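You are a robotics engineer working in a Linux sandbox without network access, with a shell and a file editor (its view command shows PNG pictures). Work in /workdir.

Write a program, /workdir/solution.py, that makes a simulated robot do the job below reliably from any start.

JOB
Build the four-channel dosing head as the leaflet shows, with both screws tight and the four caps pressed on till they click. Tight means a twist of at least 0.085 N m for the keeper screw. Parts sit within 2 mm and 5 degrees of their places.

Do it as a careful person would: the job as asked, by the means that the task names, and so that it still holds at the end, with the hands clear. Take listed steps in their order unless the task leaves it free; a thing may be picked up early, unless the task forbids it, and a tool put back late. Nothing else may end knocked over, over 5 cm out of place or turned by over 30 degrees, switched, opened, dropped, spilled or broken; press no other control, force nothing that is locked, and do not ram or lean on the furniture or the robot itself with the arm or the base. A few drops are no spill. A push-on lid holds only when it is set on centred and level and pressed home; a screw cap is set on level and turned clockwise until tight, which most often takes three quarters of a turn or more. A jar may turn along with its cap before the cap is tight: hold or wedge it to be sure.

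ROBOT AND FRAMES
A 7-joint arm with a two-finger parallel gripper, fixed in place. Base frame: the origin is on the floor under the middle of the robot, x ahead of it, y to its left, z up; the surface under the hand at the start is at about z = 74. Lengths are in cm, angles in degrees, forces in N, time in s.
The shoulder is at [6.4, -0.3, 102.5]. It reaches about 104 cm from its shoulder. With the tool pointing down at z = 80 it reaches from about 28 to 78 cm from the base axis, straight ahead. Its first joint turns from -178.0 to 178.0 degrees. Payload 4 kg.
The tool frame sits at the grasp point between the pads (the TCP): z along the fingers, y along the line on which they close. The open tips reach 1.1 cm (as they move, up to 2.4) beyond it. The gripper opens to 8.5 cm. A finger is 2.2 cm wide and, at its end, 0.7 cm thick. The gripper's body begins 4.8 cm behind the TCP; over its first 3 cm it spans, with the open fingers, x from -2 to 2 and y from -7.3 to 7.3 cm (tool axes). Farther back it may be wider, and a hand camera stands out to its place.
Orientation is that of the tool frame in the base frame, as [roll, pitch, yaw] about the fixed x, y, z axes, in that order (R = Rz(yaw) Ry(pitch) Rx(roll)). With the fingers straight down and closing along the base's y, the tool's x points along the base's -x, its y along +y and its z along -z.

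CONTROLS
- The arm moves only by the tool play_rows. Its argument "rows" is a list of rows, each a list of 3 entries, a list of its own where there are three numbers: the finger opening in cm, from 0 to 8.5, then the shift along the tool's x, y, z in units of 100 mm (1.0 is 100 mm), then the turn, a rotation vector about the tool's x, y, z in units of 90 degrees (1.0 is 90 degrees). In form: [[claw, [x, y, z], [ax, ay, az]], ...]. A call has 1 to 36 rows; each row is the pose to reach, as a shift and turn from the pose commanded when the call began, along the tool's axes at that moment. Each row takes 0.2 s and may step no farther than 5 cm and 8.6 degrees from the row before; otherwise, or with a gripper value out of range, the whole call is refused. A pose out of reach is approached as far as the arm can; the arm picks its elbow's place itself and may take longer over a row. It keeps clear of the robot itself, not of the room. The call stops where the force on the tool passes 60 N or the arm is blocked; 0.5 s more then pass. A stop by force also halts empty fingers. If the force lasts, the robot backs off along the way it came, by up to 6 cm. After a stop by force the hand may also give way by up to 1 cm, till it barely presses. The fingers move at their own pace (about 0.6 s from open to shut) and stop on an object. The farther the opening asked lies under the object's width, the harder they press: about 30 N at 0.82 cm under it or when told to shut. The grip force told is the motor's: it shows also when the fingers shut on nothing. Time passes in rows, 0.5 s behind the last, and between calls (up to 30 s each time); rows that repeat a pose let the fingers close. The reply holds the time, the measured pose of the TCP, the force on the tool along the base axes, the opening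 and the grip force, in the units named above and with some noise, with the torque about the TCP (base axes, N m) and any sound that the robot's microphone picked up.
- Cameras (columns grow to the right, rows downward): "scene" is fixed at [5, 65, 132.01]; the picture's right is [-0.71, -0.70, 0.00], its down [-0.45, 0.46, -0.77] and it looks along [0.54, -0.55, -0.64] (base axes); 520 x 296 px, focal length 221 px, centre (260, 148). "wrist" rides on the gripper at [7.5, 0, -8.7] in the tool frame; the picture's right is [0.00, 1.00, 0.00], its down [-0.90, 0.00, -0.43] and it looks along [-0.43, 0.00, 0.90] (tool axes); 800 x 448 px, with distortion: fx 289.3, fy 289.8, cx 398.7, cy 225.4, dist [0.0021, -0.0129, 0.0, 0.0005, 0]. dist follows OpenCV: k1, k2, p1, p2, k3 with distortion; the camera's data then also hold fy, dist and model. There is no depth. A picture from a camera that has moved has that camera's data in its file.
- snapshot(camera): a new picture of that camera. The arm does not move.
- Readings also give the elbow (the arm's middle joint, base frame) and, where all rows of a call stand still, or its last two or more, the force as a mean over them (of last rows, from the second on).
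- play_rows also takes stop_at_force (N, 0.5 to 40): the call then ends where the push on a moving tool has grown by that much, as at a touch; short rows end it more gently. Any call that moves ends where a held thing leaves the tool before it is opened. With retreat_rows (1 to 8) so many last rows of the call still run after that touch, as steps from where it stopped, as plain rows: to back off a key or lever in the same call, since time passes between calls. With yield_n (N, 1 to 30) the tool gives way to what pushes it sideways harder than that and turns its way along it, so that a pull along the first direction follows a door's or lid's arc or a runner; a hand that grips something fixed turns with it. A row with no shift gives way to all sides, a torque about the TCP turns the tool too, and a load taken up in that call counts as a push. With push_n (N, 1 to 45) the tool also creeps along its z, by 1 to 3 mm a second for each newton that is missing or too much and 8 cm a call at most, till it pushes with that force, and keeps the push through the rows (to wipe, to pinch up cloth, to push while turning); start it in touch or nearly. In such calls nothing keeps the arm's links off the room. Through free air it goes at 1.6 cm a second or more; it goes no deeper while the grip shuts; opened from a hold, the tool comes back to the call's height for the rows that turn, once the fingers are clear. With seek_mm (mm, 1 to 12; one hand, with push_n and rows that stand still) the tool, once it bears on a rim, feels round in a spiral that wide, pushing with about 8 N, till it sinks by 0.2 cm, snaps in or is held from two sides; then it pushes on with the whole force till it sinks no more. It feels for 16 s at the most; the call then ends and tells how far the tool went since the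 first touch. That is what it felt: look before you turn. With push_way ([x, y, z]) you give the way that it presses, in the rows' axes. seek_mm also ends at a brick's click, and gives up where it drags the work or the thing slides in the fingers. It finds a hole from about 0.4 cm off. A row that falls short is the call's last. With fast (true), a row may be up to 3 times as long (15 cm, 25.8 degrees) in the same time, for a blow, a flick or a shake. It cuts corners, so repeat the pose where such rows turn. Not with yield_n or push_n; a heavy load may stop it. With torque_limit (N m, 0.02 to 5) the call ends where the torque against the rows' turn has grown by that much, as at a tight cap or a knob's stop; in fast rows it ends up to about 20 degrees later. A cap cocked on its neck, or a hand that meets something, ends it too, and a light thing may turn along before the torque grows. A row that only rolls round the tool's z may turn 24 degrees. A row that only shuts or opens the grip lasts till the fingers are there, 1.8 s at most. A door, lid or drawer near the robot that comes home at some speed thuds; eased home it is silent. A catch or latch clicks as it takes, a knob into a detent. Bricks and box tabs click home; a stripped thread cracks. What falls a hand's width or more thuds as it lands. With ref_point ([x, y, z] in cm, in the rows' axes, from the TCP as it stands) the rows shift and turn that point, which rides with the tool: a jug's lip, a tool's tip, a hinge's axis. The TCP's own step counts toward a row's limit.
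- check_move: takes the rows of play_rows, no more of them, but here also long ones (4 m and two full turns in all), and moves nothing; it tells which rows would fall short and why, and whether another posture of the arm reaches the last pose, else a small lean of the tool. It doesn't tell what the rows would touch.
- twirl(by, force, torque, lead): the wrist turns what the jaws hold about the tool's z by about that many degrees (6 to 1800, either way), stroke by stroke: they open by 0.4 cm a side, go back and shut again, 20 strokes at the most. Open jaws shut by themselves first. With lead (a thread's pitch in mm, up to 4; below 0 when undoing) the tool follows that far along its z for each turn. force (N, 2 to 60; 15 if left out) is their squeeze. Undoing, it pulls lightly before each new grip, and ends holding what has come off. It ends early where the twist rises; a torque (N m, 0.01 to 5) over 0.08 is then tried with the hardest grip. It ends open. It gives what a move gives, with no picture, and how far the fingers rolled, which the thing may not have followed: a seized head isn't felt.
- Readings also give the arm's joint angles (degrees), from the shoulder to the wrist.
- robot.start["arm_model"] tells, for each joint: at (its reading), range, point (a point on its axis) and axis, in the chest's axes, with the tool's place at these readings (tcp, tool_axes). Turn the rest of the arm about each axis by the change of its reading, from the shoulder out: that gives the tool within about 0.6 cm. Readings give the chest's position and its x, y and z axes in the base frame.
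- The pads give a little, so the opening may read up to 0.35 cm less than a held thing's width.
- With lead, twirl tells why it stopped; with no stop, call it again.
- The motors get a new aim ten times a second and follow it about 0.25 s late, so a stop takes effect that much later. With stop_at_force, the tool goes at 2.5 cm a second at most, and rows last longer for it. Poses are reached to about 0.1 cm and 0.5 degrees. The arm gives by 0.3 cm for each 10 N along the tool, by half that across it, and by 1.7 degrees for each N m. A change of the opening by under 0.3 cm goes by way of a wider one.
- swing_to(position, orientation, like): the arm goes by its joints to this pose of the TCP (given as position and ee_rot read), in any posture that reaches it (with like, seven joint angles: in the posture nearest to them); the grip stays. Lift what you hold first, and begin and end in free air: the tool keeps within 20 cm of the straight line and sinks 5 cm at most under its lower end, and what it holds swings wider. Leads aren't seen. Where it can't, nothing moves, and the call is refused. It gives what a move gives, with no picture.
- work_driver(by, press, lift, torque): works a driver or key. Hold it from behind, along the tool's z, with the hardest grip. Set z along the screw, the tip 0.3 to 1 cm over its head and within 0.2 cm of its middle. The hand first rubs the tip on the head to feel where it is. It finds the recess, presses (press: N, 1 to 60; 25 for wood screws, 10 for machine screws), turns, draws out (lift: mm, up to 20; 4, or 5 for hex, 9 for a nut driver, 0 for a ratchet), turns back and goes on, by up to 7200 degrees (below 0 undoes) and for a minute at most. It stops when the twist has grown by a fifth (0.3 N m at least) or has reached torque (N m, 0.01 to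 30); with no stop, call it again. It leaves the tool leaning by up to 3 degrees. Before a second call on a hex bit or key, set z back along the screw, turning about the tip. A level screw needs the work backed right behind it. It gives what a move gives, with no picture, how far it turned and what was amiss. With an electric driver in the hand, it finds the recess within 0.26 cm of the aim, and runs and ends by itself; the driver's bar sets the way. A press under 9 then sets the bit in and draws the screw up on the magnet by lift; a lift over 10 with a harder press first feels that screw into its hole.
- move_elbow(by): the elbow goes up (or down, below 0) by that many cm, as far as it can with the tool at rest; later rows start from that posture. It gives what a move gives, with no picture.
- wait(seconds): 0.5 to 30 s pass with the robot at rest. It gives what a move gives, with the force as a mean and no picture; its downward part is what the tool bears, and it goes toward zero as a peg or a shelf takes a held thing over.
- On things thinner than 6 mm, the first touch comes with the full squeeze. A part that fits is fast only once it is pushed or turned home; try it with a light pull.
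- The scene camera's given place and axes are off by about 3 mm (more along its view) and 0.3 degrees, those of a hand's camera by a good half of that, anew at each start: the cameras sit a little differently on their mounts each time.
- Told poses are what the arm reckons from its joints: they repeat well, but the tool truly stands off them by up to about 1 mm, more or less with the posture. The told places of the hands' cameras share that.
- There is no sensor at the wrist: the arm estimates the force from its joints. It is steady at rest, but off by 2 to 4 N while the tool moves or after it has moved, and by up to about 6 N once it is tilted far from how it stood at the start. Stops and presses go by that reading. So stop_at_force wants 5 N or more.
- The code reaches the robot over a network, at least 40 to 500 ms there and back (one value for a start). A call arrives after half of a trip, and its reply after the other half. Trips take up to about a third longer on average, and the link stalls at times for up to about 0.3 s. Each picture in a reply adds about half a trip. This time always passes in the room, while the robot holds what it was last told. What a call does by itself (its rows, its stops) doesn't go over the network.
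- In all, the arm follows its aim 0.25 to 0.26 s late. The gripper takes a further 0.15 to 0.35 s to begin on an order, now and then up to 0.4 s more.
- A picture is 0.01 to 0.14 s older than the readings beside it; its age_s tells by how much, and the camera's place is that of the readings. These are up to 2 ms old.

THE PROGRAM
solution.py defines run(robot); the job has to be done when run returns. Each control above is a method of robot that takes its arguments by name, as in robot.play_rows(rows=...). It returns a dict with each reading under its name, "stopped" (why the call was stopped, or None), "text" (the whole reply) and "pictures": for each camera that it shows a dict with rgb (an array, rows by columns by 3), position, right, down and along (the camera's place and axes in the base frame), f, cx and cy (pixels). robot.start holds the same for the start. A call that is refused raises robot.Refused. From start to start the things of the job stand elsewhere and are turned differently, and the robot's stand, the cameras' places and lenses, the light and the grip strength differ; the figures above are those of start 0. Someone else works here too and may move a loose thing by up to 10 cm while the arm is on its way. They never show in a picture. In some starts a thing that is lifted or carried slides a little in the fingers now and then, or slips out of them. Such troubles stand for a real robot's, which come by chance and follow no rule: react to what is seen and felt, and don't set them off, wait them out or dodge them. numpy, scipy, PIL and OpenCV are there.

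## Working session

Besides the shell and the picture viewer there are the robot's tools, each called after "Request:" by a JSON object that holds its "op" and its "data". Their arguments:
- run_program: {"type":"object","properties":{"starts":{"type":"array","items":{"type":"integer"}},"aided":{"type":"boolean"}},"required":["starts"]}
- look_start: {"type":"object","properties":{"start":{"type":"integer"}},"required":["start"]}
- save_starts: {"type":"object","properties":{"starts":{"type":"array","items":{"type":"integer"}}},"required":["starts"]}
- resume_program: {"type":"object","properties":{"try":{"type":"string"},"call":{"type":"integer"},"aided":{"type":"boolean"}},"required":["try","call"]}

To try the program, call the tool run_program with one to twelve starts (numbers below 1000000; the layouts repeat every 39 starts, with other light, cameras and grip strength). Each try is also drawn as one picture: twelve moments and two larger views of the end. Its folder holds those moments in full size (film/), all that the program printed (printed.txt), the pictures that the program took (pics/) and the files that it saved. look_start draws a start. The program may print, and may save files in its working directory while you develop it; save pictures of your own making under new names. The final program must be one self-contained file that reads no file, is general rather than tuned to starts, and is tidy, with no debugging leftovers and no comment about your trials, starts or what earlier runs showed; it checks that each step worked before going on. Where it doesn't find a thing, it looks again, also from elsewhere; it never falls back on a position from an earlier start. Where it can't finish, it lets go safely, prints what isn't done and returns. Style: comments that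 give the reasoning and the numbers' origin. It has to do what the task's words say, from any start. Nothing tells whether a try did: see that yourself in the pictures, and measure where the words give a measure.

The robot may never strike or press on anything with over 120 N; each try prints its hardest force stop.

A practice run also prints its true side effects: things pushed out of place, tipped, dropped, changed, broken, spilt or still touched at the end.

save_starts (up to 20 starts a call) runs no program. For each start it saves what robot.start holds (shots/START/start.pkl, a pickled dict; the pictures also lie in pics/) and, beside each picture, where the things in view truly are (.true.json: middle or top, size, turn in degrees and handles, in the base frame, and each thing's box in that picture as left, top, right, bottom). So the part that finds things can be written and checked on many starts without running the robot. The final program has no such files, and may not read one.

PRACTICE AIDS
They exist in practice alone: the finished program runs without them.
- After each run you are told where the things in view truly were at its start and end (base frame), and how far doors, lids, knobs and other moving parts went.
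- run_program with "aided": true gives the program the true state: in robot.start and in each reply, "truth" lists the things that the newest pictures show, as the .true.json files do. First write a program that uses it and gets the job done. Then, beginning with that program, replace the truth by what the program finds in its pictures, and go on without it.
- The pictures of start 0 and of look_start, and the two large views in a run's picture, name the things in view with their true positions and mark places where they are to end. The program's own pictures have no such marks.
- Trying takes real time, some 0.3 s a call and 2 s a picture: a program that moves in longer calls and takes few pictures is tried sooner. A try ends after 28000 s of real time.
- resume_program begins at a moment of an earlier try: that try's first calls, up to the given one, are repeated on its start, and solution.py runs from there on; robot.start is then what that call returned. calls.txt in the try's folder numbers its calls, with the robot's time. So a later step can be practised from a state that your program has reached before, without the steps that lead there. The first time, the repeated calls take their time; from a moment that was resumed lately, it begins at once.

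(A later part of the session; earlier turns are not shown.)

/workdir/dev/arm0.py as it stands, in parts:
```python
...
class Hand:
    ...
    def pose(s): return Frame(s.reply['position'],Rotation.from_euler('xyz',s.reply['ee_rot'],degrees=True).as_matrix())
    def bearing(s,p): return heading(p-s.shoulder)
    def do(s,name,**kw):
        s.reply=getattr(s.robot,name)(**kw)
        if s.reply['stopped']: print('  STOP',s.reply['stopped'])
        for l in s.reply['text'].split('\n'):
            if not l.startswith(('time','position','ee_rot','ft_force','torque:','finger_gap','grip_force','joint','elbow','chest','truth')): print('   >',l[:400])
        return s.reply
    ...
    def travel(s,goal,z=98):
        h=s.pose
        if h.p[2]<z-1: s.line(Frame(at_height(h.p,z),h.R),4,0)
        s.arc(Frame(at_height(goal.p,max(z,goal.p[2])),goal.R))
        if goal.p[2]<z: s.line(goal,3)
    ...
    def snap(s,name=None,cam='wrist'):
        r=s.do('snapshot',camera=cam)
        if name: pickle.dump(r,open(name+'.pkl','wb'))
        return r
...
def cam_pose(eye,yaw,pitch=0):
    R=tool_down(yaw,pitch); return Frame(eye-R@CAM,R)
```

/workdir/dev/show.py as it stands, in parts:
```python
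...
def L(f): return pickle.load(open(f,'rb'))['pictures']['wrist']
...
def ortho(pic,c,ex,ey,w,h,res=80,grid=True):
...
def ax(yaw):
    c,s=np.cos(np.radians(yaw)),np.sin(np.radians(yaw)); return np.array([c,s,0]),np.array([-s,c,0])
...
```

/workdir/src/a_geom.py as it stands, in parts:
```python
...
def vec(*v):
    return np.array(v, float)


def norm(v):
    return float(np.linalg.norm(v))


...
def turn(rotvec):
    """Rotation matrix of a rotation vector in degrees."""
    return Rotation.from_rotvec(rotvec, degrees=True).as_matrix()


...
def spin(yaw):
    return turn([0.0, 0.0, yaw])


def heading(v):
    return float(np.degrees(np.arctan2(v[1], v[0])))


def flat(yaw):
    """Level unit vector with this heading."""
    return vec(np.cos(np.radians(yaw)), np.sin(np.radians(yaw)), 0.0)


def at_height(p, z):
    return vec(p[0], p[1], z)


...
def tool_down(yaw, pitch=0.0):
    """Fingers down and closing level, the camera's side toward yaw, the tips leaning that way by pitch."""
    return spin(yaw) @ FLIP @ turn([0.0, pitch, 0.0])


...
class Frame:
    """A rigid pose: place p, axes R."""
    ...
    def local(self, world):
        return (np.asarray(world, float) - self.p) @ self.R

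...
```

Request:
{"op": "run_program", "data": {"starts": [0,23], "aided": true}}

```text
start 0: the program crashed; ended at 8 s after 3 calls; force stops 0; side effects: none; picture: runs/007_start0/film.png
truly, at the start (base frame, cm): wide syringe barrel middle [44.5, 50.9, 78.2], turned -50.0 degrees; wide plunger middle [71.5, 13.9, 78.6], turned -38.0 degrees; narrow syringe barrel middle [39.6, 56.7, 78.2], turned -50.0 degrees; narrow plunger middle [65.5, 18.6, 78.6], turned -38.0 degrees; narrow syringe barrel middle [42.0, 53.8, 78.2], turned -50.0 degrees; narrow plunger middle [68.5, 16.3, 78.6], turned -38.0 degrees; wide syringe barrel middle [46.9, 48.0, 78.2], turned -50.0 degrees; wide plunger middle [74.5, 11.6, 78.6], turned -38.0 degrees; keeper plate middle [22.4, 40.4, 74.3], turned -44.0 degrees; drive bar middle [32.7, 21.7, 75.7], turned -27.0 degrees; retaining cap middle [55.6, -1.2, 74.7], turned -174.0 degrees; retaining cap middle [52.3, 5.4, 74.7], turned 97.0 degrees; retaining cap middle [63.7, 28.9, 74.7], turned 117.0 degrees; retaining cap middle [43.4, 13.7, 74.7], turned 46.0 degrees; keeper screw middle [50.7, 42.1, 75.0], turned 21.0 degrees; head stand middle [44.9, 30.8, 81.8], turned -45.0 degrees
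truly, at the end (base frame, cm): wide syringe barrel middle [44.5, 50.9, 78.2], turned -50.0 degrees; wide plunger middle [71.5, 13.9, 78.6], turned -38.0 degrees; narrow syringe barrel middle [39.6, 56.7, 78.2], turned -50.0 degrees; narrow plunger middle [65.5, 18.6, 78.6], turned -38.0 degrees; narrow syringe barrel middle [42.0, 53.8, 78.2], turned -50.0 degrees; narrow plunger middle [68.5, 16.3, 78.6], turned -38.0 degrees; wide syringe barrel middle [46.9, 48.0, 78.2], turned -50.0 degrees; wide plunger middle [74.5, 11.6, 78.6], turned -38.0 degrees; keeper plate middle [22.4, 40.4, 74.3], turned -44.0 degrees; drive bar middle [32.7, 21.7, 75.7], turned -27.0 degrees; retaining cap middle [55.6, -1.2, 74.7], turned -174.0 degrees; retaining cap middle [52.3, 5.4, 74.7], turned 97.0 degrees; retaining cap middle [63.7, 28.9, 74.7], turned 117.0 degrees; keeper screw middle [50.7, 42.1, 75.0], turned 21.0 degrees; keeper screw middle [63.2, 4.3, 75.0], turned -26.0 degrees; green hex driver middle [61.4, 11.3, 79.7], turned 42.0 degrees
   > taken
Traceback (most recent call last):
  File "solution.py", line 156, in run
    h.travel(cam_pose(at_height(h.shoulder+60*flat(b),116),b,5),106); note(h.snap('sweep%d'%k))
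    ~~~~~~~~^^^^^^^^^^^^^^^^^^^^^^^^^^^^^^^^^^^^^^^^^^^^^^^^^^^^^^^^
  File "solution.py", line 135, in travel
    h=s.pose
      ^^^^^^
  File "solution.py", line 106, in pose
    def pose(s): return Frame(s.reply['position'],Rotation.from_euler('xyz',s.reply['ee_rot'],degrees=True).as_matrix())
                              ~~~~~~~^^^^^^^^^^^^
KeyError: 'position'

start 23: the program crashed; ended at 8 s after 3 calls; force stops 0; side effects: none; picture: runs/007_start23/film.png
truly, at the start (base frame, cm): wide syringe barrel middle [57.7, 27.2, 78.2], turned -75.0 degrees; wide plunger middle [60.0, -22.9, 78.6], turned -55.0 degrees; narrow syringe barrel middle [55.7, 34.5, 78.2], turned -75.0 degrees; narrow plunger middle [55.6, -16.7, 78.6], turned -55.0 degrees; narrow syringe barrel middle [56.7, 30.9, 78.2], turned -75.0 degrees; narrow plunger middle [57.8, -19.8, 78.6], turned -55.0 degrees; wide syringe barrel middle [58.7, 23.5, 78.2], turned -75.0 degrees; wide plunger middle [62.2, -26.0, 78.6], turned -55.0 degrees; keeper plate middle [44.2, 32.7, 74.9], turned 103.0 degrees; drive bar middle [35.8, 1.5, 75.7], turned -76.0 degrees; retaining cap middle [58.7, -33.7, 74.7], turned -108.0 degrees; retaining cap middle [44.6, -31.5, 74.7], turned -82.0 degrees; retaining cap middle [35.0, -22.6, 74.7], turned 158.0 degrees; retaining cap middle [29.5, -3.7, 74.7], turned 70.0 degrees; keeper screw middle [44.8, -8.6, 75.0], turned -113.0 degrees; keeper screw middle [34.2, -13.3, 75.0], turned -164.0 degrees
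truly, at the end (base frame, cm): wide syringe barrel middle [57.7, 27.2, 78.2], turned -75.0 degrees; wide plunger middle [60.0, -22.9, 78.6], turned -55.0 degrees; narrow syringe barrel middle [55.7, 34.5, 78.2], turned -75.0 degrees; narrow plunger middle [55.6, -16.7, 78.6], turned -55.0 degrees; narrow syringe barrel middle [56.7, 30.9, 78.2], turned -75.0 degrees; narrow plunger middle [57.8, -19.8, 78.6], turned -55.0 degrees; wide syringe barrel middle [58.7, 23.5, 78.2], turned -75.0 degrees; wide plunger middle [62.2, -26.0, 78.6], turned -55.0 degrees; keeper plate middle [44.2, 32.7, 74.9], turned 103.0 degrees; drive bar middle [35.8, 1.5, 75.7], turned -76.0 degrees; retaining cap middle [58.7, -33.7, 74.7], turned -108.0 degrees; retaining cap middle [44.6, -31.5, 74.7], turned -82.0 degrees; retaining cap middle [35.0, -22.6, 74.7], turned 158.0 degrees; retaining cap middle [29.5, -3.7, 74.7], turned 70.0 degrees; keeper screw middle [44.8, -8.6, 75.0], turned -113.0 degrees; keeper screw middle [34.2, -13.3, 75.0], turned -164.0 degrees
   > taken
Traceback (most recent call last):
  File "solution.py", line 156, in run
    h.travel(cam_pose(at_height(h.shoulder+60*flat(b),116),b,5),106); note(h.snap('sweep%d'%k))
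    ~~~~~~~~^^^^^^^^^^^^^^^^^^^^^^^^^^^^^^^^^^^^^^^^^^^^^^^^^^^^^^^^
  File "solution.py", line 135, in travel
    h=s.pose
      ^^^^^^
  File "solution.py", line 106, in pose
    def pose(s): return Frame(s.reply['position'],Rotation.from_euler('xyz',s.reply['ee_rot'],degrees=True).as_matrix())
                              ~~~~~~~^^^^^^^^^^^^
KeyError: 'position'
```

```bash
cd /workdir; cat > src/b_view.py <<'E'


# ---------------------------------------------------------------- pictures
class View:
    """One picture with its camera; fix is the correction of the told camera pose."""

    def __init__(self, picture, fix=None):
        self.rgb = np.asarray(picture["rgb"], np.float32)
        axes = np.array([picture["right"], picture["down"], picture["along"]], float).T
        self.told = Frame(picture["position"], Rotation.from_matrix(axes).as_matrix())
        self.cam = self.told @ fix if fix else self.told
        self.focal = vec(picture["f"], picture.get("fy", picture["f"]))
        self.centre = vec(picture["cx"], picture["cy"])
        self.dist = np.array(picture.get("dist", np.zeros(5)), float)
        self.free = np.ones(self.rgb.shape[:2], np.uint8)   # 0 where the hand hides the room

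    def pixel(self, points, cam=None):
        q = (cam or self.cam).local(points)
        depth = np.maximum(q[..., 2], 1e-3)
        # Far outside the picture the distortion polynomial folds back; clipping keeps such points outside.
        x, y = np.clip(q[..., 0] / depth, -1.7, 1.7), np.clip(q[..., 1] / depth, -1.1, 1.1)
        k1, k2, p1, p2, k3 = self.dist
        r2 = x * x + y * y
        gain = 1 + r2 * (k1 + r2 * (k2 + r2 * k3))
        bent = np.stack([x * gain + 2 * p1 * x * y + p2 * (r2 + 2 * x * x),
                         y * gain + p1 * (r2 + 2 * y * y) + 2 * p2 * x * y], -1)
        return bent * self.focal + self.centre

    def ray(self, uv):
        K = np.array([[self.focal[0], 0, self.centre[0]], [0, self.focal[1], self.centre[1]], [0, 0, 1]])
        uv = np.asarray(uv, float)
        xy = cv2.undistortPoints(uv.reshape(-1, 1, 2), K, self.dist).reshape(-1, 2)
        return (np.c_[xy, np.ones(len(xy))] @ self.cam.R.T).reshape(uv.shape[:-1] + (3,))

    def on_level(self, uv, z):
        d = self.ray(uv)
        return self.cam.p + d * ((z - self.cam.p[2]) / d[..., 2:])

    def _lookup(self, image, points, mode):
        uv = self.pixel(points).astype(np.float32)
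        grid = uv if uv.ndim == 3 else uv.reshape(1, -1, 2)
        out = cv2.remap(image, grid, None, mode, borderMode=cv2.BORDER_CONSTANT, borderValue=0)
        return out.reshape(uv.shape[:-1] + image.shape[2:])

    def colour(self, points):
        return self._lookup(self.rgb, points, cv2.INTER_CUBIC)

    def sees(self, points):
        return self._lookup(self.free, points, cv2.INTER_NEAREST) > 0

    def scale(self, point):
        """Pixels per cm at a point."""
        return self.focal[0] / self.cam.local(point)[2]


class Map:
    """A picture redrawn on a plane (a Frame's x-y plane), so that sizes can be given in cm."""

    def __init__(self, view, plane, half_x, half_y, res):
        self.plane, self.res, self.half = plane, res, vec(half_x, half_y)
        cols, rows = np.meshgrid(np.arange(int(2 * half_x * res) + 1), np.arange(int(2 * half_y * res) + 1))
        self.points = self.world(np.stack([cols, rows], -1))
        self.rgb = np.clip(view.colour(self.points), 0, 255)
        self.seen = view.sees(self.points)
        self.grey = self.rgb.mean(2)

    def world(self, col_row):
        xy = np.asarray(col_row, float) / self.res - self.half
        return self.plane.world(np.concatenate([xy, np.zeros(xy.shape[:-1] + (1,))], -1))

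    def ring_mean(self, image, inner, outer):
        n = int(np.ceil(outer * self.res))
        r = np.hypot(*np.mgrid[-n:n + 1, -n:n + 1]) / self.res
        kernel = ((r >= inner) & (r <= outer)).astype(np.float32)
        return cv2.filter2D(image.astype(np.float32), -1, kernel / kernel.sum())

    def peaks(self, score, least, apart, most=60):
        """Local maxima of a score image, best first, as (score, world point)."""
        top = ndimage.maximum_filter(score, size=int(2 * apart * self.res) | 1)
        rows, cols = np.nonzero((score >= top) & (score > least))
        order = np.argsort(-score[rows, cols])[:most]
        return [(float(score[rows[i], cols[i]]), self.points[rows[i], cols[i]]) for i in order]
E
cat > dev/t1.py <<'E'
import sys,pickle,json
exec(open('/workdir/src/a_geom.py').read()); exec(open('/workdir/src/b_view.py').read())
CH=vec(-4.5,-1.5,1.5,4.5)
def find_stand(view,z=83):
    view.free[:2]=view.free[-2:]=0; view.free[:,:2]=view.free[:,-2:]=0
    m=Map(view,Frame(view.on_level(vec(400,170),z)),45,45,7)
    inner,outer=m.ring_mean(m.grey,0,0.5),m.ring_mean(m.grey,0.9,1.35)
    spread=np.sqrt(np.maximum(m.ring_mean(m.grey**2,0.9,1.35)-outer**2,0))
    score=(outer-inner-spread)/(outer+10)*(m.ring_mean(m.seen,0,1.4)>.99)
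    pk=m.peaks(score,0.12,1.0)
    best=None
    for (_,a),(_,b) in itertools.combinations(pk,2):
        if abs(norm(a-b)-9)>0.45: continue
        mid=[min(norm(p-(a+(b-a)*f)) for _,p in pk) for f in (1/3,2/3)]
        if max(mid)>0.3: continue
        F=Frame((a+b)/2,spin(heading(b-a)))
        top=view.colour(F.world([[x,y,0] for x in np.linspace(-8,8,17) for y in (-1.25,1.25)]))
        g=np.median(top.min(1))
        if best is None or g>best[0]: best=(g,F,norm(a-b))
    return best
if __name__=='__main__':
  for i in range(39):
    d=pickle.load(open(f'/workdir/shots/{i}/start.pkl','rb'))
    b=find_stand(View(d['pictures']['wrist']))
    print(i,None if b is None else (round(b[0]),b[1].p.round(1).tolist(),round(b[1].yaw),round(b[2],2)),end='; ')
E
python3 dev/t1.py
```

```text
0 (174, [44.8, 30.9, 83.0], 136, 8.99); 1 (80, [79.0, 10.1, 83.0], -135, 8.89); 2 (115, [53.6, 0.2, 83.0], -90, 9.14); 3 (193, [48.3, -10.0, 83.0], 90, 9.0); 4 (148, [44.7, 37.6, 83.0], 135, 8.89); 5 (138, [44.7, 37.4, 83.0], -44, 8.99); 6 (140, [48.5, 27.2, 83.0], 135, 8.89); 7 (132, [41.7, 34.1, 83.0], 135, 9.09); 8 (116, [41.5, 41.1, 83.0], -45, 9.09); 9 (222, [48.4, 41.4, 83.0], -45, 9.09); 10 None; 11 (153, [44.9, 31.0, 83.0], 134, 8.99); 12 (133, [48.6, 27.3, 83.0], 135, 9.09); 13 (102, [60.5, -48.4, 83.0], 0, 9.43); 14 (162, [48.2, -4.9, 83.0], 90, 9.0); 15 (254, [41.2, 34.7, 83.0], -45, 8.89); 16 (201, [44.9, 45.1, 83.0], -46, 8.99); 17 (126, [41.6, 33.7, 83.0], -44, 8.79); 18 None; 19 (173, [52.0, 23.5, 83.0], 136, 8.99); 20 None; 21 (147, [48.4, -0.0, 83.0], -89, 9.0); 22 (86, [41.6, 41.0, 83.0], -45, 9.09); 23 (243, [48.3, 4.6, 83.0], -90, 9.0); 24 (189, [52.0, 30.9, 83.0], 135, 9.09); 25 (137, [45.0, 30.6, 83.0], -44, 8.99); 26 (133, [41.6, 34.1, 83.0], 134, 9.19); 27 (223, [45.3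, 30.7, 83.0], -44, 8.99); 28 (182, [48.4, -10.1, 83.0], 91, 9.0); 29 (129, [48.2, 27.3, 83.0], 134, 8.99); 30 (132, [45.1, 30.3, 83.0], -45, 8.89); 31 (237, [45.3, 30.5, 83.0], -45, 9.09); 32 (160, [41.6, 41.3, 83.0], 135, 9.09); 33 (154, [48.1, -10.1, 83.0], -90, 9.14); 34 (222, [51.9, 30.6, 83.0], -44, 8.99); 35 (152, [51.8, 37.7, 83.0], 135, 9.09); 36 (129, [45.0, 37.6, 83.0], 135, 9.09); 37 None; 38 (169, [37.7, 44.6, 83.0], 134, 8.99); 
```

```bash
cd /workdir; cat > dev/fs.py <<'E'
def find_stand(view,z=83):
    view.free[:2]=view.free[-2:]=0; view.free[:,:2]=view.free[:,-2:]=0
    m=Map(view,Frame(view.on_level(vec(400,170),z)),45,45,7)
    inner,outer=m.ring_mean(m.grey,0,0.5),m.ring_mean(m.grey,0.9,1.35)
    spread=np.sqrt(np.maximum(m.ring_mean(m.grey**2,0.9,1.35)-outer**2,0))
    score=(outer-inner-spread)/(outer+10)*(m.ring_mean(m.seen,0,1.4)>.99)
    pk=m.peaks(score,0.12,1.0)
    best=None
    for (_,a),(_,b) in itertools.combinations(pk,2):
        if abs(norm(a-b)-9)>0.35: continue
        mid=[min(norm(p-(a+(b-a)*f)) for _,p in pk) for f in (1/3,2/3)]
        if max(mid)>0.3: continue
        F=Frame((a+b)/2,spin(heading(b-a)))
        top=view.colour(F.world([[x,y,0] for x in np.linspace(-8,8,17) for y in (-1.25,1.25)]))
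        g=np.percentile(top.min(1),20)
        if g>60 and (best is None or g>best[0]): best=(g,F,norm(a-b))
    return best
E
python3 - <<'E'
s=open('/workdir/dev/arm0.py').read()
s=s.replace("r=s.do('snapshot',camera=cam)","r=s.robot.snapshot(camera=cam); r['hand']={k:v for k,v in s.reply.items() if k not in ('pictures','truth')}")
open('/workdir/dev/arm0.py','w').write(s)
E
cat > dev/e2.py <<'E'
def run(robot):
    h=Hand(robot); T={}
    def note(r):
        for t in r['truth']: T[(t['name'],tuple(t['centre']))]=t
        return r
    note(robot.start); found=[]
    for k,b in enumerate((-10,40)):
        h.travel(cam_pose(at_height(h.shoulder+60*flat(b),116),b,5),106); r=note(h.snap('sweep%d'%k))
        f=find_stand(View(r['pictures']['wrist']))
        if f: found.append(f)
    c=max(found,key=lambda f:f[0])[1].p
    b=h.bearing(c); rad=norm((c-h.shoulder)[:2])
    k=0
    for r,pitch,offs in ((58,29,(30,0,-30)),(38,10,(-38,0,38))):
        for o in offs:
            h.travel(cam_pose(at_height(h.shoulder+r*flat(b+o),108),b+o,pitch),95); note(h.snap('survey%d'%k)); k+=1
    for k,dy in enumerate((-135,-45,45,135)):
        h.travel(Frame(at_height(c,95),tool_down(b+dy)),95); note(h.snap('cal%d'%k))
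    pickle.dump(list(T.values()),open('truth.pkl','wb'))
E
cat src/a_geom.py src/b_view.py dev/arm0.py dev/fs.py dev/e2.py > solution.py
```

```text
(no output)
```

Request:
{"op": "run_program", "data": {"starts": [0], "aided": true}}

```text
start 0: the program ran to its end; ended at 47 s after 26 calls; force stops 0; side effects: none; picture: runs/008_start0/film.png
truly, at the start (base frame, cm): wide syringe barrel middle [44.5, 50.9, 78.2], turned -50.0 degrees; wide plunger middle [71.5, 13.9, 78.6], turned -38.0 degrees; narrow syringe barrel middle [39.6, 56.7, 78.2], turned -50.0 degrees; narrow plunger middle [65.5, 18.6, 78.6], turned -38.0 degrees; narrow syringe barrel middle [42.0, 53.8, 78.2], turned -50.0 degrees; narrow plunger middle [68.5, 16.3, 78.6], turned -38.0 degrees; wide syringe barrel middle [46.9, 48.0, 78.2], turned -50.0 degrees; wide plunger middle [74.5, 11.6, 78.6], turned -38.0 degrees; keeper plate middle [22.4, 40.4, 74.3], turned -44.0 degrees; drive bar middle [32.7, 21.7, 75.7], turned -27.0 degrees; retaining cap middle [55.6, -1.2, 74.7], turned -174.0 degrees; retaining cap middle [52.3, 5.4, 74.7], turned 97.0 degrees; retaining cap middle [63.7, 28.9, 74.7], turned 117.0 degrees; retaining cap middle [43.4, 13.7, 74.7], turned 46.0 degrees; keeper screw middle [50.7, 42.1, 75.0], turned 21.0 degrees; head stand middle [44.9, 30.8, 81.8], turned -45.0 degrees
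truly, at the end (base frame, cm): wide syringe barrel middle [44.5, 50.9, 78.2], turned -50.0 degrees; wide plunger middle [71.5, 13.9, 78.6], turned -38.0 degrees; narrow syringe barrel middle [39.6, 56.7, 78.2], turned -50.0 degrees; narrow plunger middle [65.5, 18.6, 78.6], turned -38.0 degrees; narrow syringe barrel middle [42.0, 53.8, 78.2], turned -50.0 degrees; narrow plunger middle [68.5, 16.3, 78.6], turned -38.0 degrees; wide syringe barrel middle [46.9, 48.0, 78.2], turned -50.0 degrees; wide plunger middle [74.5, 11.6, 78.6], turned -38.0 degrees; keeper plate middle [22.4, 40.4, 74.3], turned -44.0 degrees; drive bar middle [32.7, 21.7, 75.7], turned -27.0 degrees; retaining cap middle [55.6, -1.2, 74.7], turned -174.0 degrees; retaining cap middle [52.3, 5.4, 74.7], turned 97.0 degrees; retaining cap middle [63.7, 28.9, 74.7], turned 117.0 degrees; retaining cap middle [43.4, 13.7, 74.7], turned 46.0 degrees; keeper screw middle [50.7, 42.1, 75.0], turned 21.0 degrees; head stand middle [44.9, 30.8, 81.8], turned -45.0 degrees
```

```bash
cd /workdir; python3 - <<'E'
import sys,glob; sys.path.insert(0,'/workdir/dev')
from show import *
d=sorted(glob.glob('runs/*_start0'))[-1]+'/'
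N=['sweep0','sweep1']+['survey%d'%k for k in range(6)]+['cal%d'%k for k in range(4)]
for n in N:
    r=pickle.load(open(d+n+'.pkl','rb')); print(n,r['hand']['position'],r['hand']['joint angles'],len(r['truth']))
ims=[cv2.resize(L(d+n+'.pkl')['rgb'][:,:,::-1],None,fx=.65,fy=.65,interpolation=cv2.INTER_AREA) for n in N]
cv2.imwrite('v/a.png',np.vstack([np.hstack(ims[r*3:r*3+3]) for r in range(4)]))
E
```

```text
sweep0 [58.57, -9.2, 106.69] [13.5, 30.7, 43.1, 67.8, -21.6, 84.1, 15.8] 16
sweep1 [46.66, 34.33, 106.61] [56.9, 28.0, 29.3, 68.7, -13.9, 81.2, 10.4] 16
survey0 [26.71, 51.56, 96.83] [79.9, 20.8, 16.1, 104.5, -14.7, 27.3, 13.5] 16
survey1 [49.69, 34.35, 96.72] [55.1, 21.3, 23.4, 105.2, -22.3, 27.5, 20.1] 16
survey2 [61.03, 7.97, 96.83] [31.5, 22.0, 31.4, 105.5, -27.4, 28.4, 24.2] 16
survey3 [38.22, 0.05, 98.21] [40.9, -1.9, 40.3, 121.8, 1.9, 49.7, -1.0] 16
survey4 [31.34, 19.95, 98.21] [57.1, -0.8, 18.9, 121.0, 0.5, 49.9, -0.6] 16
survey5 [13.6, 31.09, 98.15] [73.9, -0.9, -2.1, 121.4, -0.1, 49.0, 0.5] 16
cal0 [45.18, 30.92, 94.95] [58.6, 32.6, 33.5, 84.7, -18.7, 68.4, -119.4] 16
cal1 [45.22, 30.84, 95.11] [45.8, 30.4, 12.3, 83.9, -6.6, 66.6, -39.3] 16
cal2 [45.26, 30.85, 94.91] [31.5, 30.9, -10.6, 83.7, 6.0, 65.8, 40.4] 16
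cal3 [45.18, 30.88, 94.99] [18.6, 34.2, -32.2, 83.2, 18.5, 67.9, 119.7] 16
```

View /workdir/v/a.png

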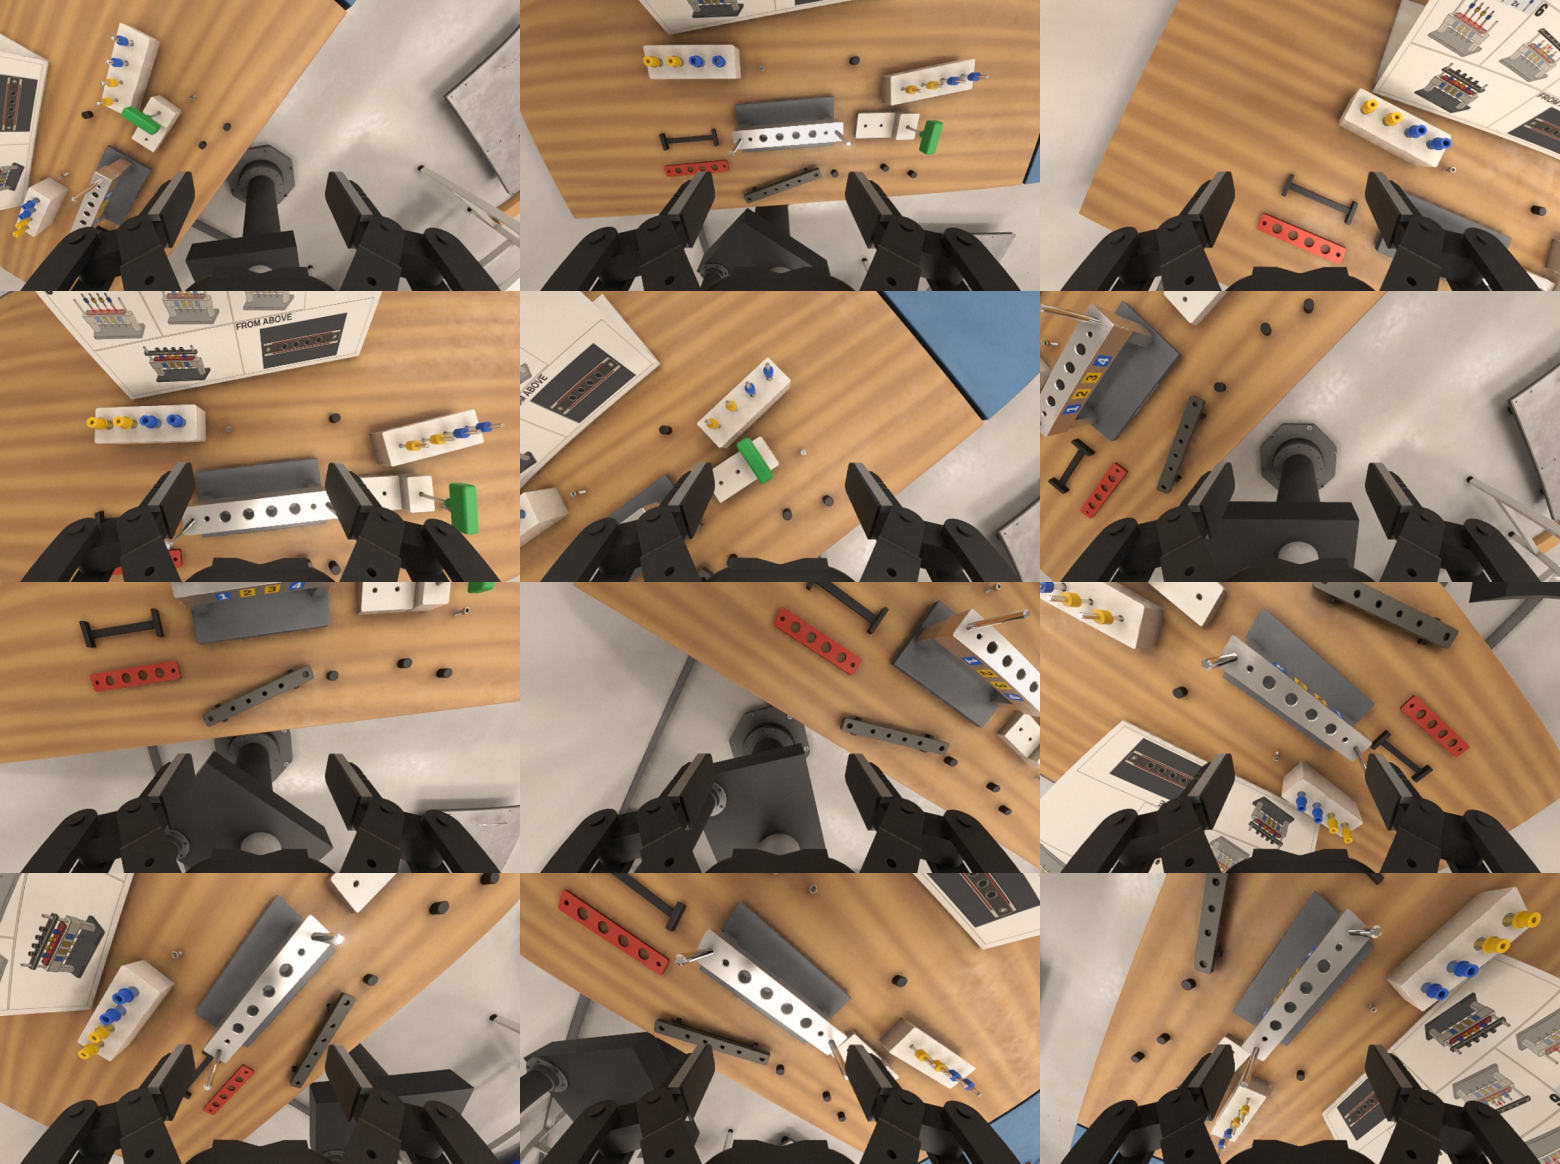

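```bash
cd /workdir; python3 - <<'E'
import sys,glob; sys.path.insert(0,'/workdir/dev')
from show import *
np.set_printoptions(precision=2,suppress=True,linewidth=200)
def edge(v):
    g=np.abs(np.diff(v)); i=g.argmax(); w=g[max(i-2,0):i+3]; return (np.arange(max(i-2,0),max(i-2,0)+len(w))*w).sum()/w.sum()+.5
for i in range(0,39,3):
    d=pickle.load(open(f'shots/{i}/start.pkl','rb')); p,R=pose(d); w=d['pictures']['wrist']; g=w['rgb'].astype(float).mean(2)
    print(i,R.T@(w['position']-p),d['finger_gap'],np.array([edge(g[400:430,345:355].mean(1))+400,edge(g[400:430,440:450].mean(1))+400,edge(g[300,285:315])+285,edge(g[300,485:520])+485,edge(g[255:280,285])+255,edge(g[255:280,517])+255]))
E
```

```text
0 [ 7.45  0.07 -8.71] 8.52 [410.21 410.5  299.74 499.58 263.68 263.55]
3 [ 7.59 -0.02 -8.69] 8.5 [417.19 417.23 299.21 497.14 268.87 269.01]
6 [ 7.51  0.07 -8.68] 8.53 [410.48 410.56 299.36 486.   267.86 257.02]
9 [ 7.52  0.14 -8.69] 8.52 [418.94 419.13 299.34 499.26 268.87 275.26]
12 [ 7.43  0.05 -8.7 ] 8.53 [415.04 415.16 299.18 497.79 268.3  267.9 ]
15 [ 7.54  0.14 -8.7 ] 8.53 [414.74 414.87 303.66 500.64 268.57 272.  ]
18 [ 7.5  -0.07 -8.71] 8.52 [403.73 422.67 298.27 499.72 270.2  275.72]
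21 [ 7.46  0.1  -8.7 ] 8.52 [419.5  419.58 296.42 498.33 267.71 257.8 ]
24 [ 7.47  0.06 -8.68] 8.51 [413.66 413.69 303.63 499.3  268.65 268.46]
27 [ 7.57 -0.13 -8.69] 8.52 [406.5  427.6  298.29 501.51 272.78 275.57]
30 [ 7.41 -0.06 -8.68] 8.52 [411.65 411.74 298.08 494.69 267.26 263.71]
33 [ 7.58 -0.09 -8.71] 8.53 [417.   417.16 298.78 501.8  264.12 265.32]
36 [ 7.45  0.05 -8.72] 8.53 [427.94 427.92 293.45 496.23 272.96 272.29]
```

```bash
cd /workdir; python3 - <<'E'
import sys,glob; sys.path.insert(0,'/workdir/dev')
from show import *
d='runs/008_start0/'
ims=[ortho(L(d+'cal%d.pkl'%k),[44.9,30.8,83.0],*ax(-45),22,4.6,70,False) for k in range(4)]
cv2.imwrite('v/a.png',np.vstack(ims))
E
```

```text
(no output)
```

View /workdir/v/a.png

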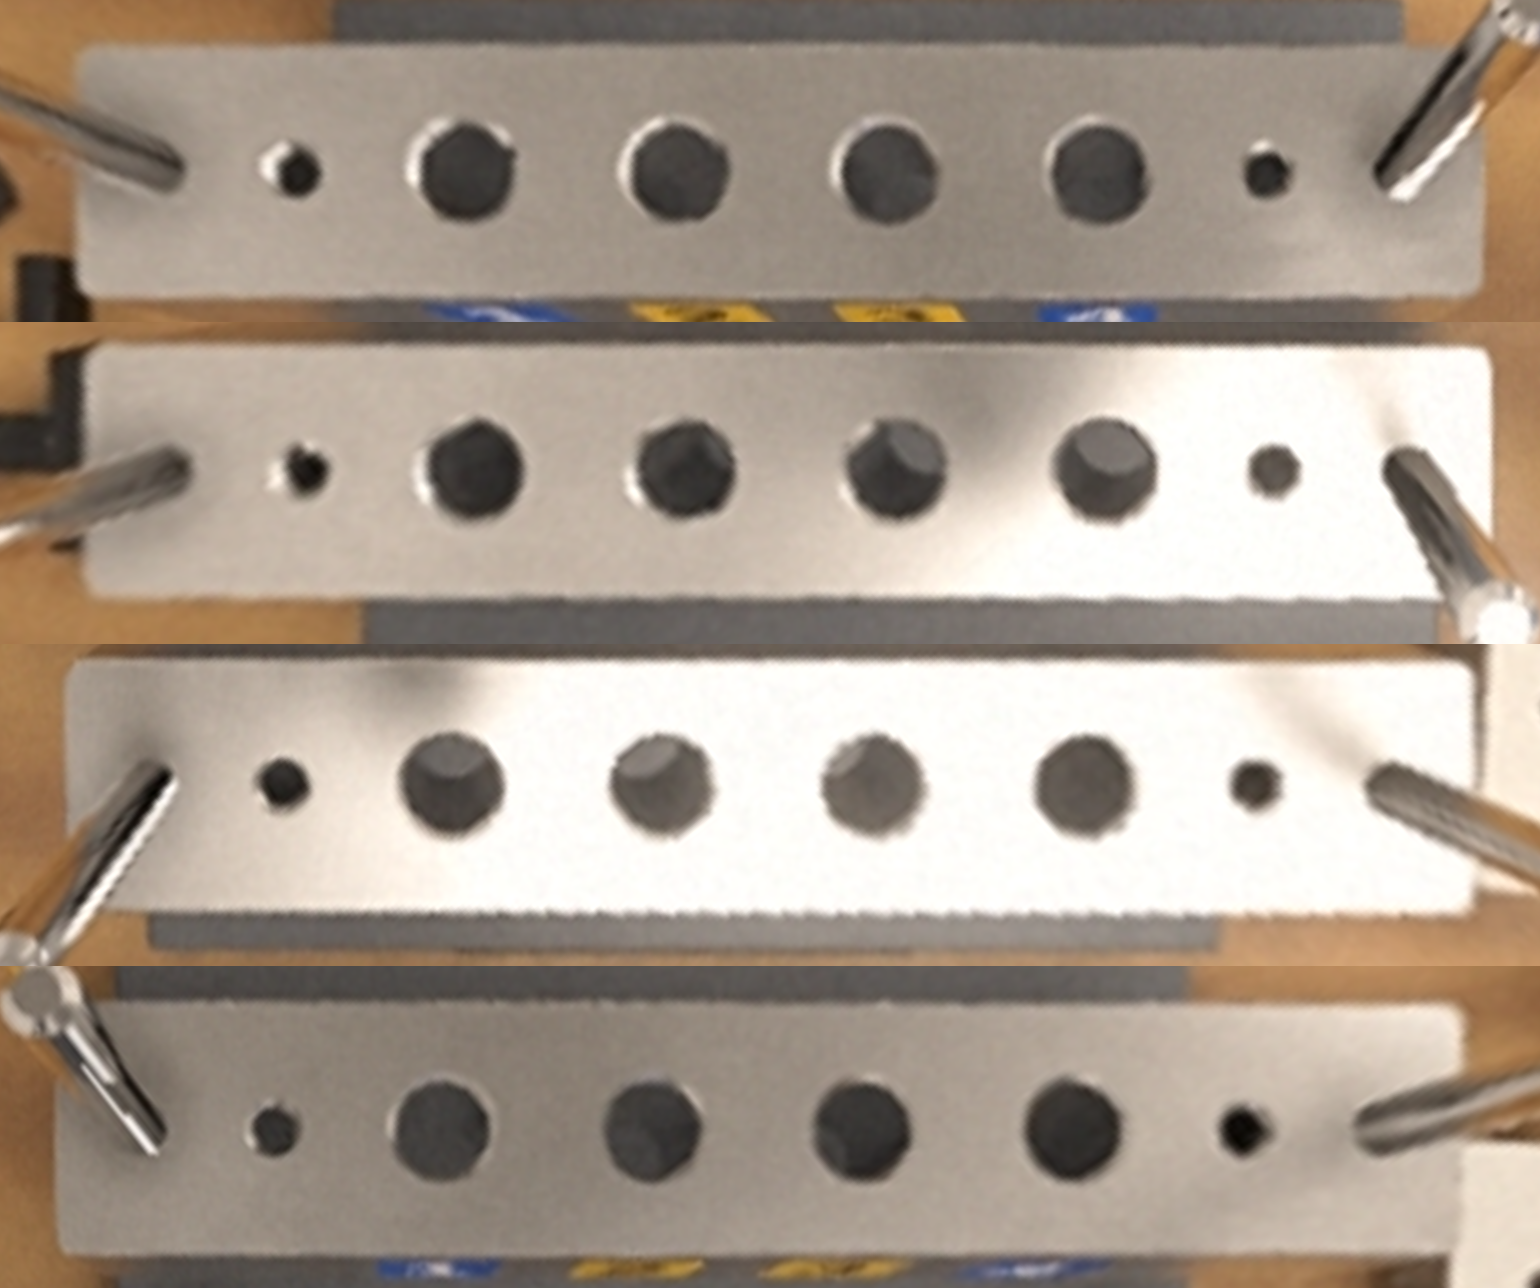

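```bash
cd /workdir; cat > src/c_fit.py <<'E'


# ---------------------------------------------------------------- fitting outlines to pictures
class Outline:
    """Points on a part's edges in its own frame, each with the way in which the part's face ends there."""

    def __init__(self, points, normals, group=0):
        self.points, self.normals = np.array(points, float), np.array(normals, float)
        self.group = np.zeros(len(self.points), int) + group

    def __add__(self, other):
        return Outline(np.r_[self.points, other.points], np.r_[self.normals, other.normals],
                       np.r_[self.group, other.group])

    def only(self, keep):
        return Outline(self.points[keep], self.normals[keep], self.group[keep])


def rim(radius, z=0.0, x=0.0, hole=False, group=0, n=24):
    out = np.array([flat(a) for a in np.arange(n) * 360.0 / n])
    return Outline(out * radius + [x, 0, z], -out if hole else out, group)


def holes(xs, radius, z=0.0, group=1, n=24):
    rims = [rim(radius, z, x, True, group, n) for x in xs]
    return sum(rims[1:], rims[0])


def rectangle(length, width, z=0.0, corner=0.45, step=0.3):
    points, normals = [], []
    for side in (-1, 1):
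        for x in np.linspace(-length / 2 + corner, length / 2 - corner, int(length / step)):
            points.append([x, side * width / 2, z])
            normals.append([0, side, 0])
        for y in np.linspace(-width / 2 + corner, width / 2 - corner, int(2 * width / step)):
            points.append([side * length / 2, y, z])
            normals.append([side, 0, 0])
    return Outline(points, normals)


def trace(view, frame, outline, tint, reach):
    """Find each outline point's edge within reach (cm): where tint(colour) falls fastest along its normal.

    Returns which points have one, their pixels, and the picture's normals there."""
    points, normals = frame.world(outline.points), outline.normals @ frame.R.T
    step = 0.35 / view.scale(frame.p)
    n = int(reach / step) + 5
    line = points[:, None] + normals[:, None] * (np.arange(-n, n + 1) * step)[:, None]
    fall = -ndimage.gaussian_filter1d(tint(view.colour(line)), 1.5, axis=1, order=1, mode="nearest")
    best = fall[:, 4:-4].argmax(1) + 4
    before, peak, after = (fall[np.arange(len(best)), best + k] for k in (-1, 0, 1))
    shift = np.clip((before - after) / np.minimum(2 * (before - 2 * peak + after), -1e-6), -1, 1)
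    # A fall of 1 grey level a step is a contrast of about 7 levels, well over the pictures' grain.
    found = view.sees(line).all(1) & (peak > 1.0) & (peak >= before) & (peak >= after)
    edge = points + normals * ((best - n + shift) * step)[:, None]
    uv = view.pixel(edge)
    along = view.pixel(edge + 0.01 * np.cross(frame.R[:, 2], normals)) - uv
    across = along[:, ::-1] * [1, -1] / np.maximum(np.linalg.norm(along, axis=1, keepdims=True), 1e-9)
    across *= np.sign(((view.pixel(edge + 0.01 * normals) - uv) * across).sum(1, keepdims=True))
    return found, uv[found], across[found]


def moved(frame, x):
    """A frame shifted by x[:3] (base axes, cm) and turned by x[3:6] (its own axes, degrees)."""
    return Frame(frame.p + x[:3], frame.R @ turn(x[3:6]))
E
cat > dev/t2.py <<'E'
import sys,pickle,json,glob
for f in ('a_geom','b_view','c_fit'): exec(open(f'/workdir/src/{f}.py').read())
exec(open('/workdir/dev/fs.py').read())
np.set_printoptions(precision=3,suppress=True,linewidth=200)
CH=vec(-4.5,-1.5,1.5,4.5)
def blue(c): return c[...,2]
def calib(views,F,M,tilt=False):
    x=np.zeros(15)
    for reach in (0.45,0.2,0.12):
        fix=moved(Frame([0,0,0]),x[:6]); G=moved(F,x[6:12])
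        for v in views: v.cam=v.told@fix
        obs=[trace(v,G,M,blue,reach) for v in views]
        def res(x,split=False):
            fix=moved(Frame([0,0,0]),x[:6]); G=moved(F,x[6:12]); P=G.world(M.points+M.normals*x[12:][M.group][:,None])
            r=[((v.pixel(P[ok],v.told@fix)-uv)*n).sum(1) for v,(ok,uv,n) in zip(views,obs)]
            if split: return r
            return np.concatenate(r+[x[:3]*1,x[3:6]*1,x[9:11]*(1 if tilt else 100),x[12:]])
        x=least_squares(res,x,loss='cauchy',f_scale=.4).x
    r=res(x,True)
    return x,moved(F,x[6:12]),[(len(a),round(float(np.median(abs(a))),2)) for a in r]
if __name__=='__main__':
  d=sys.argv[1]
  V=[View(pickle.load(open(d+'/cal%d.pkl'%k,'rb'))['pictures']['wrist']) for k in range(4)]
  F=find_stand(V[1])[1]
  O=rectangle(20,3.6); H=holes(CH,0.7,-0.05)+holes([-6.9,6.9],0.33,-0.05,2,12)
  for nm,M in (('out',O),('holes',H),('both',O+H)):
    for tilt in (0,1):
      x,G,r=calib(V,F,M,tilt); print(nm,x[:6],G.p,round(G.yaw,2),x[9:11],x[12:],r)
  fix=moved(Frame([0,0,0]),x[:6])
E
python3 dev/t2.py runs/008_start0
```

```text
out [ 0.029  0.277  0.162  0.15  -0.215  0.029] [44.984 30.804 83.075] -45.17 [ 0. -0.] [-0.005  0.     0.   ] [(173, 0.18), (172, 0.14), (172, 0.13), (164, 0.2)]
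out [ 0.027  0.272  0.178  0.157 -0.209  0.028] [44.983 30.805 83.058] -45.17 [ 0.096 -0.021] [-0.005  0.     0.   ] [(172, 0.16), (173, 0.14), (172, 0.12), (163, 0.21)]
holes [ 0.157  0.567 -0.061  0.564 -0.548 -0.011] [44.99  30.782 83.313] -45.22 [-0. -0.] [-0.    -0.007 -0.007] [(120, 0.24), (120, 0.25), (120, 0.26), (120, 0.23)]
holes [ 0.156  0.542 -0.051  0.513 -0.547 -0.005] [44.991 30.785 83.299] -45.23 [-1.926 -0.121] [-0.    -0.009 -0.007] [(120, 0.23), (120, 0.27), (120, 0.23), (120, 0.24)]
both [ 0.069  0.505 -0.222  0.243 -0.337  0.183] [44.989 30.794 83.497] -45.36 [0.    0.001] [-0.005 -0.006 -0.007] [(293, 0.25), (291, 0.22), (292, 0.19), (284, 0.29)]
both [ 0.068  0.55  -0.314  0.249 -0.333  0.187] [44.992 30.791 83.598] -45.37 [0.068 0.094] [-0.004 -0.007 -0.008] [(293, 0.25), (291, 0.22), (292, 0.18), (284, 0.3)]
```

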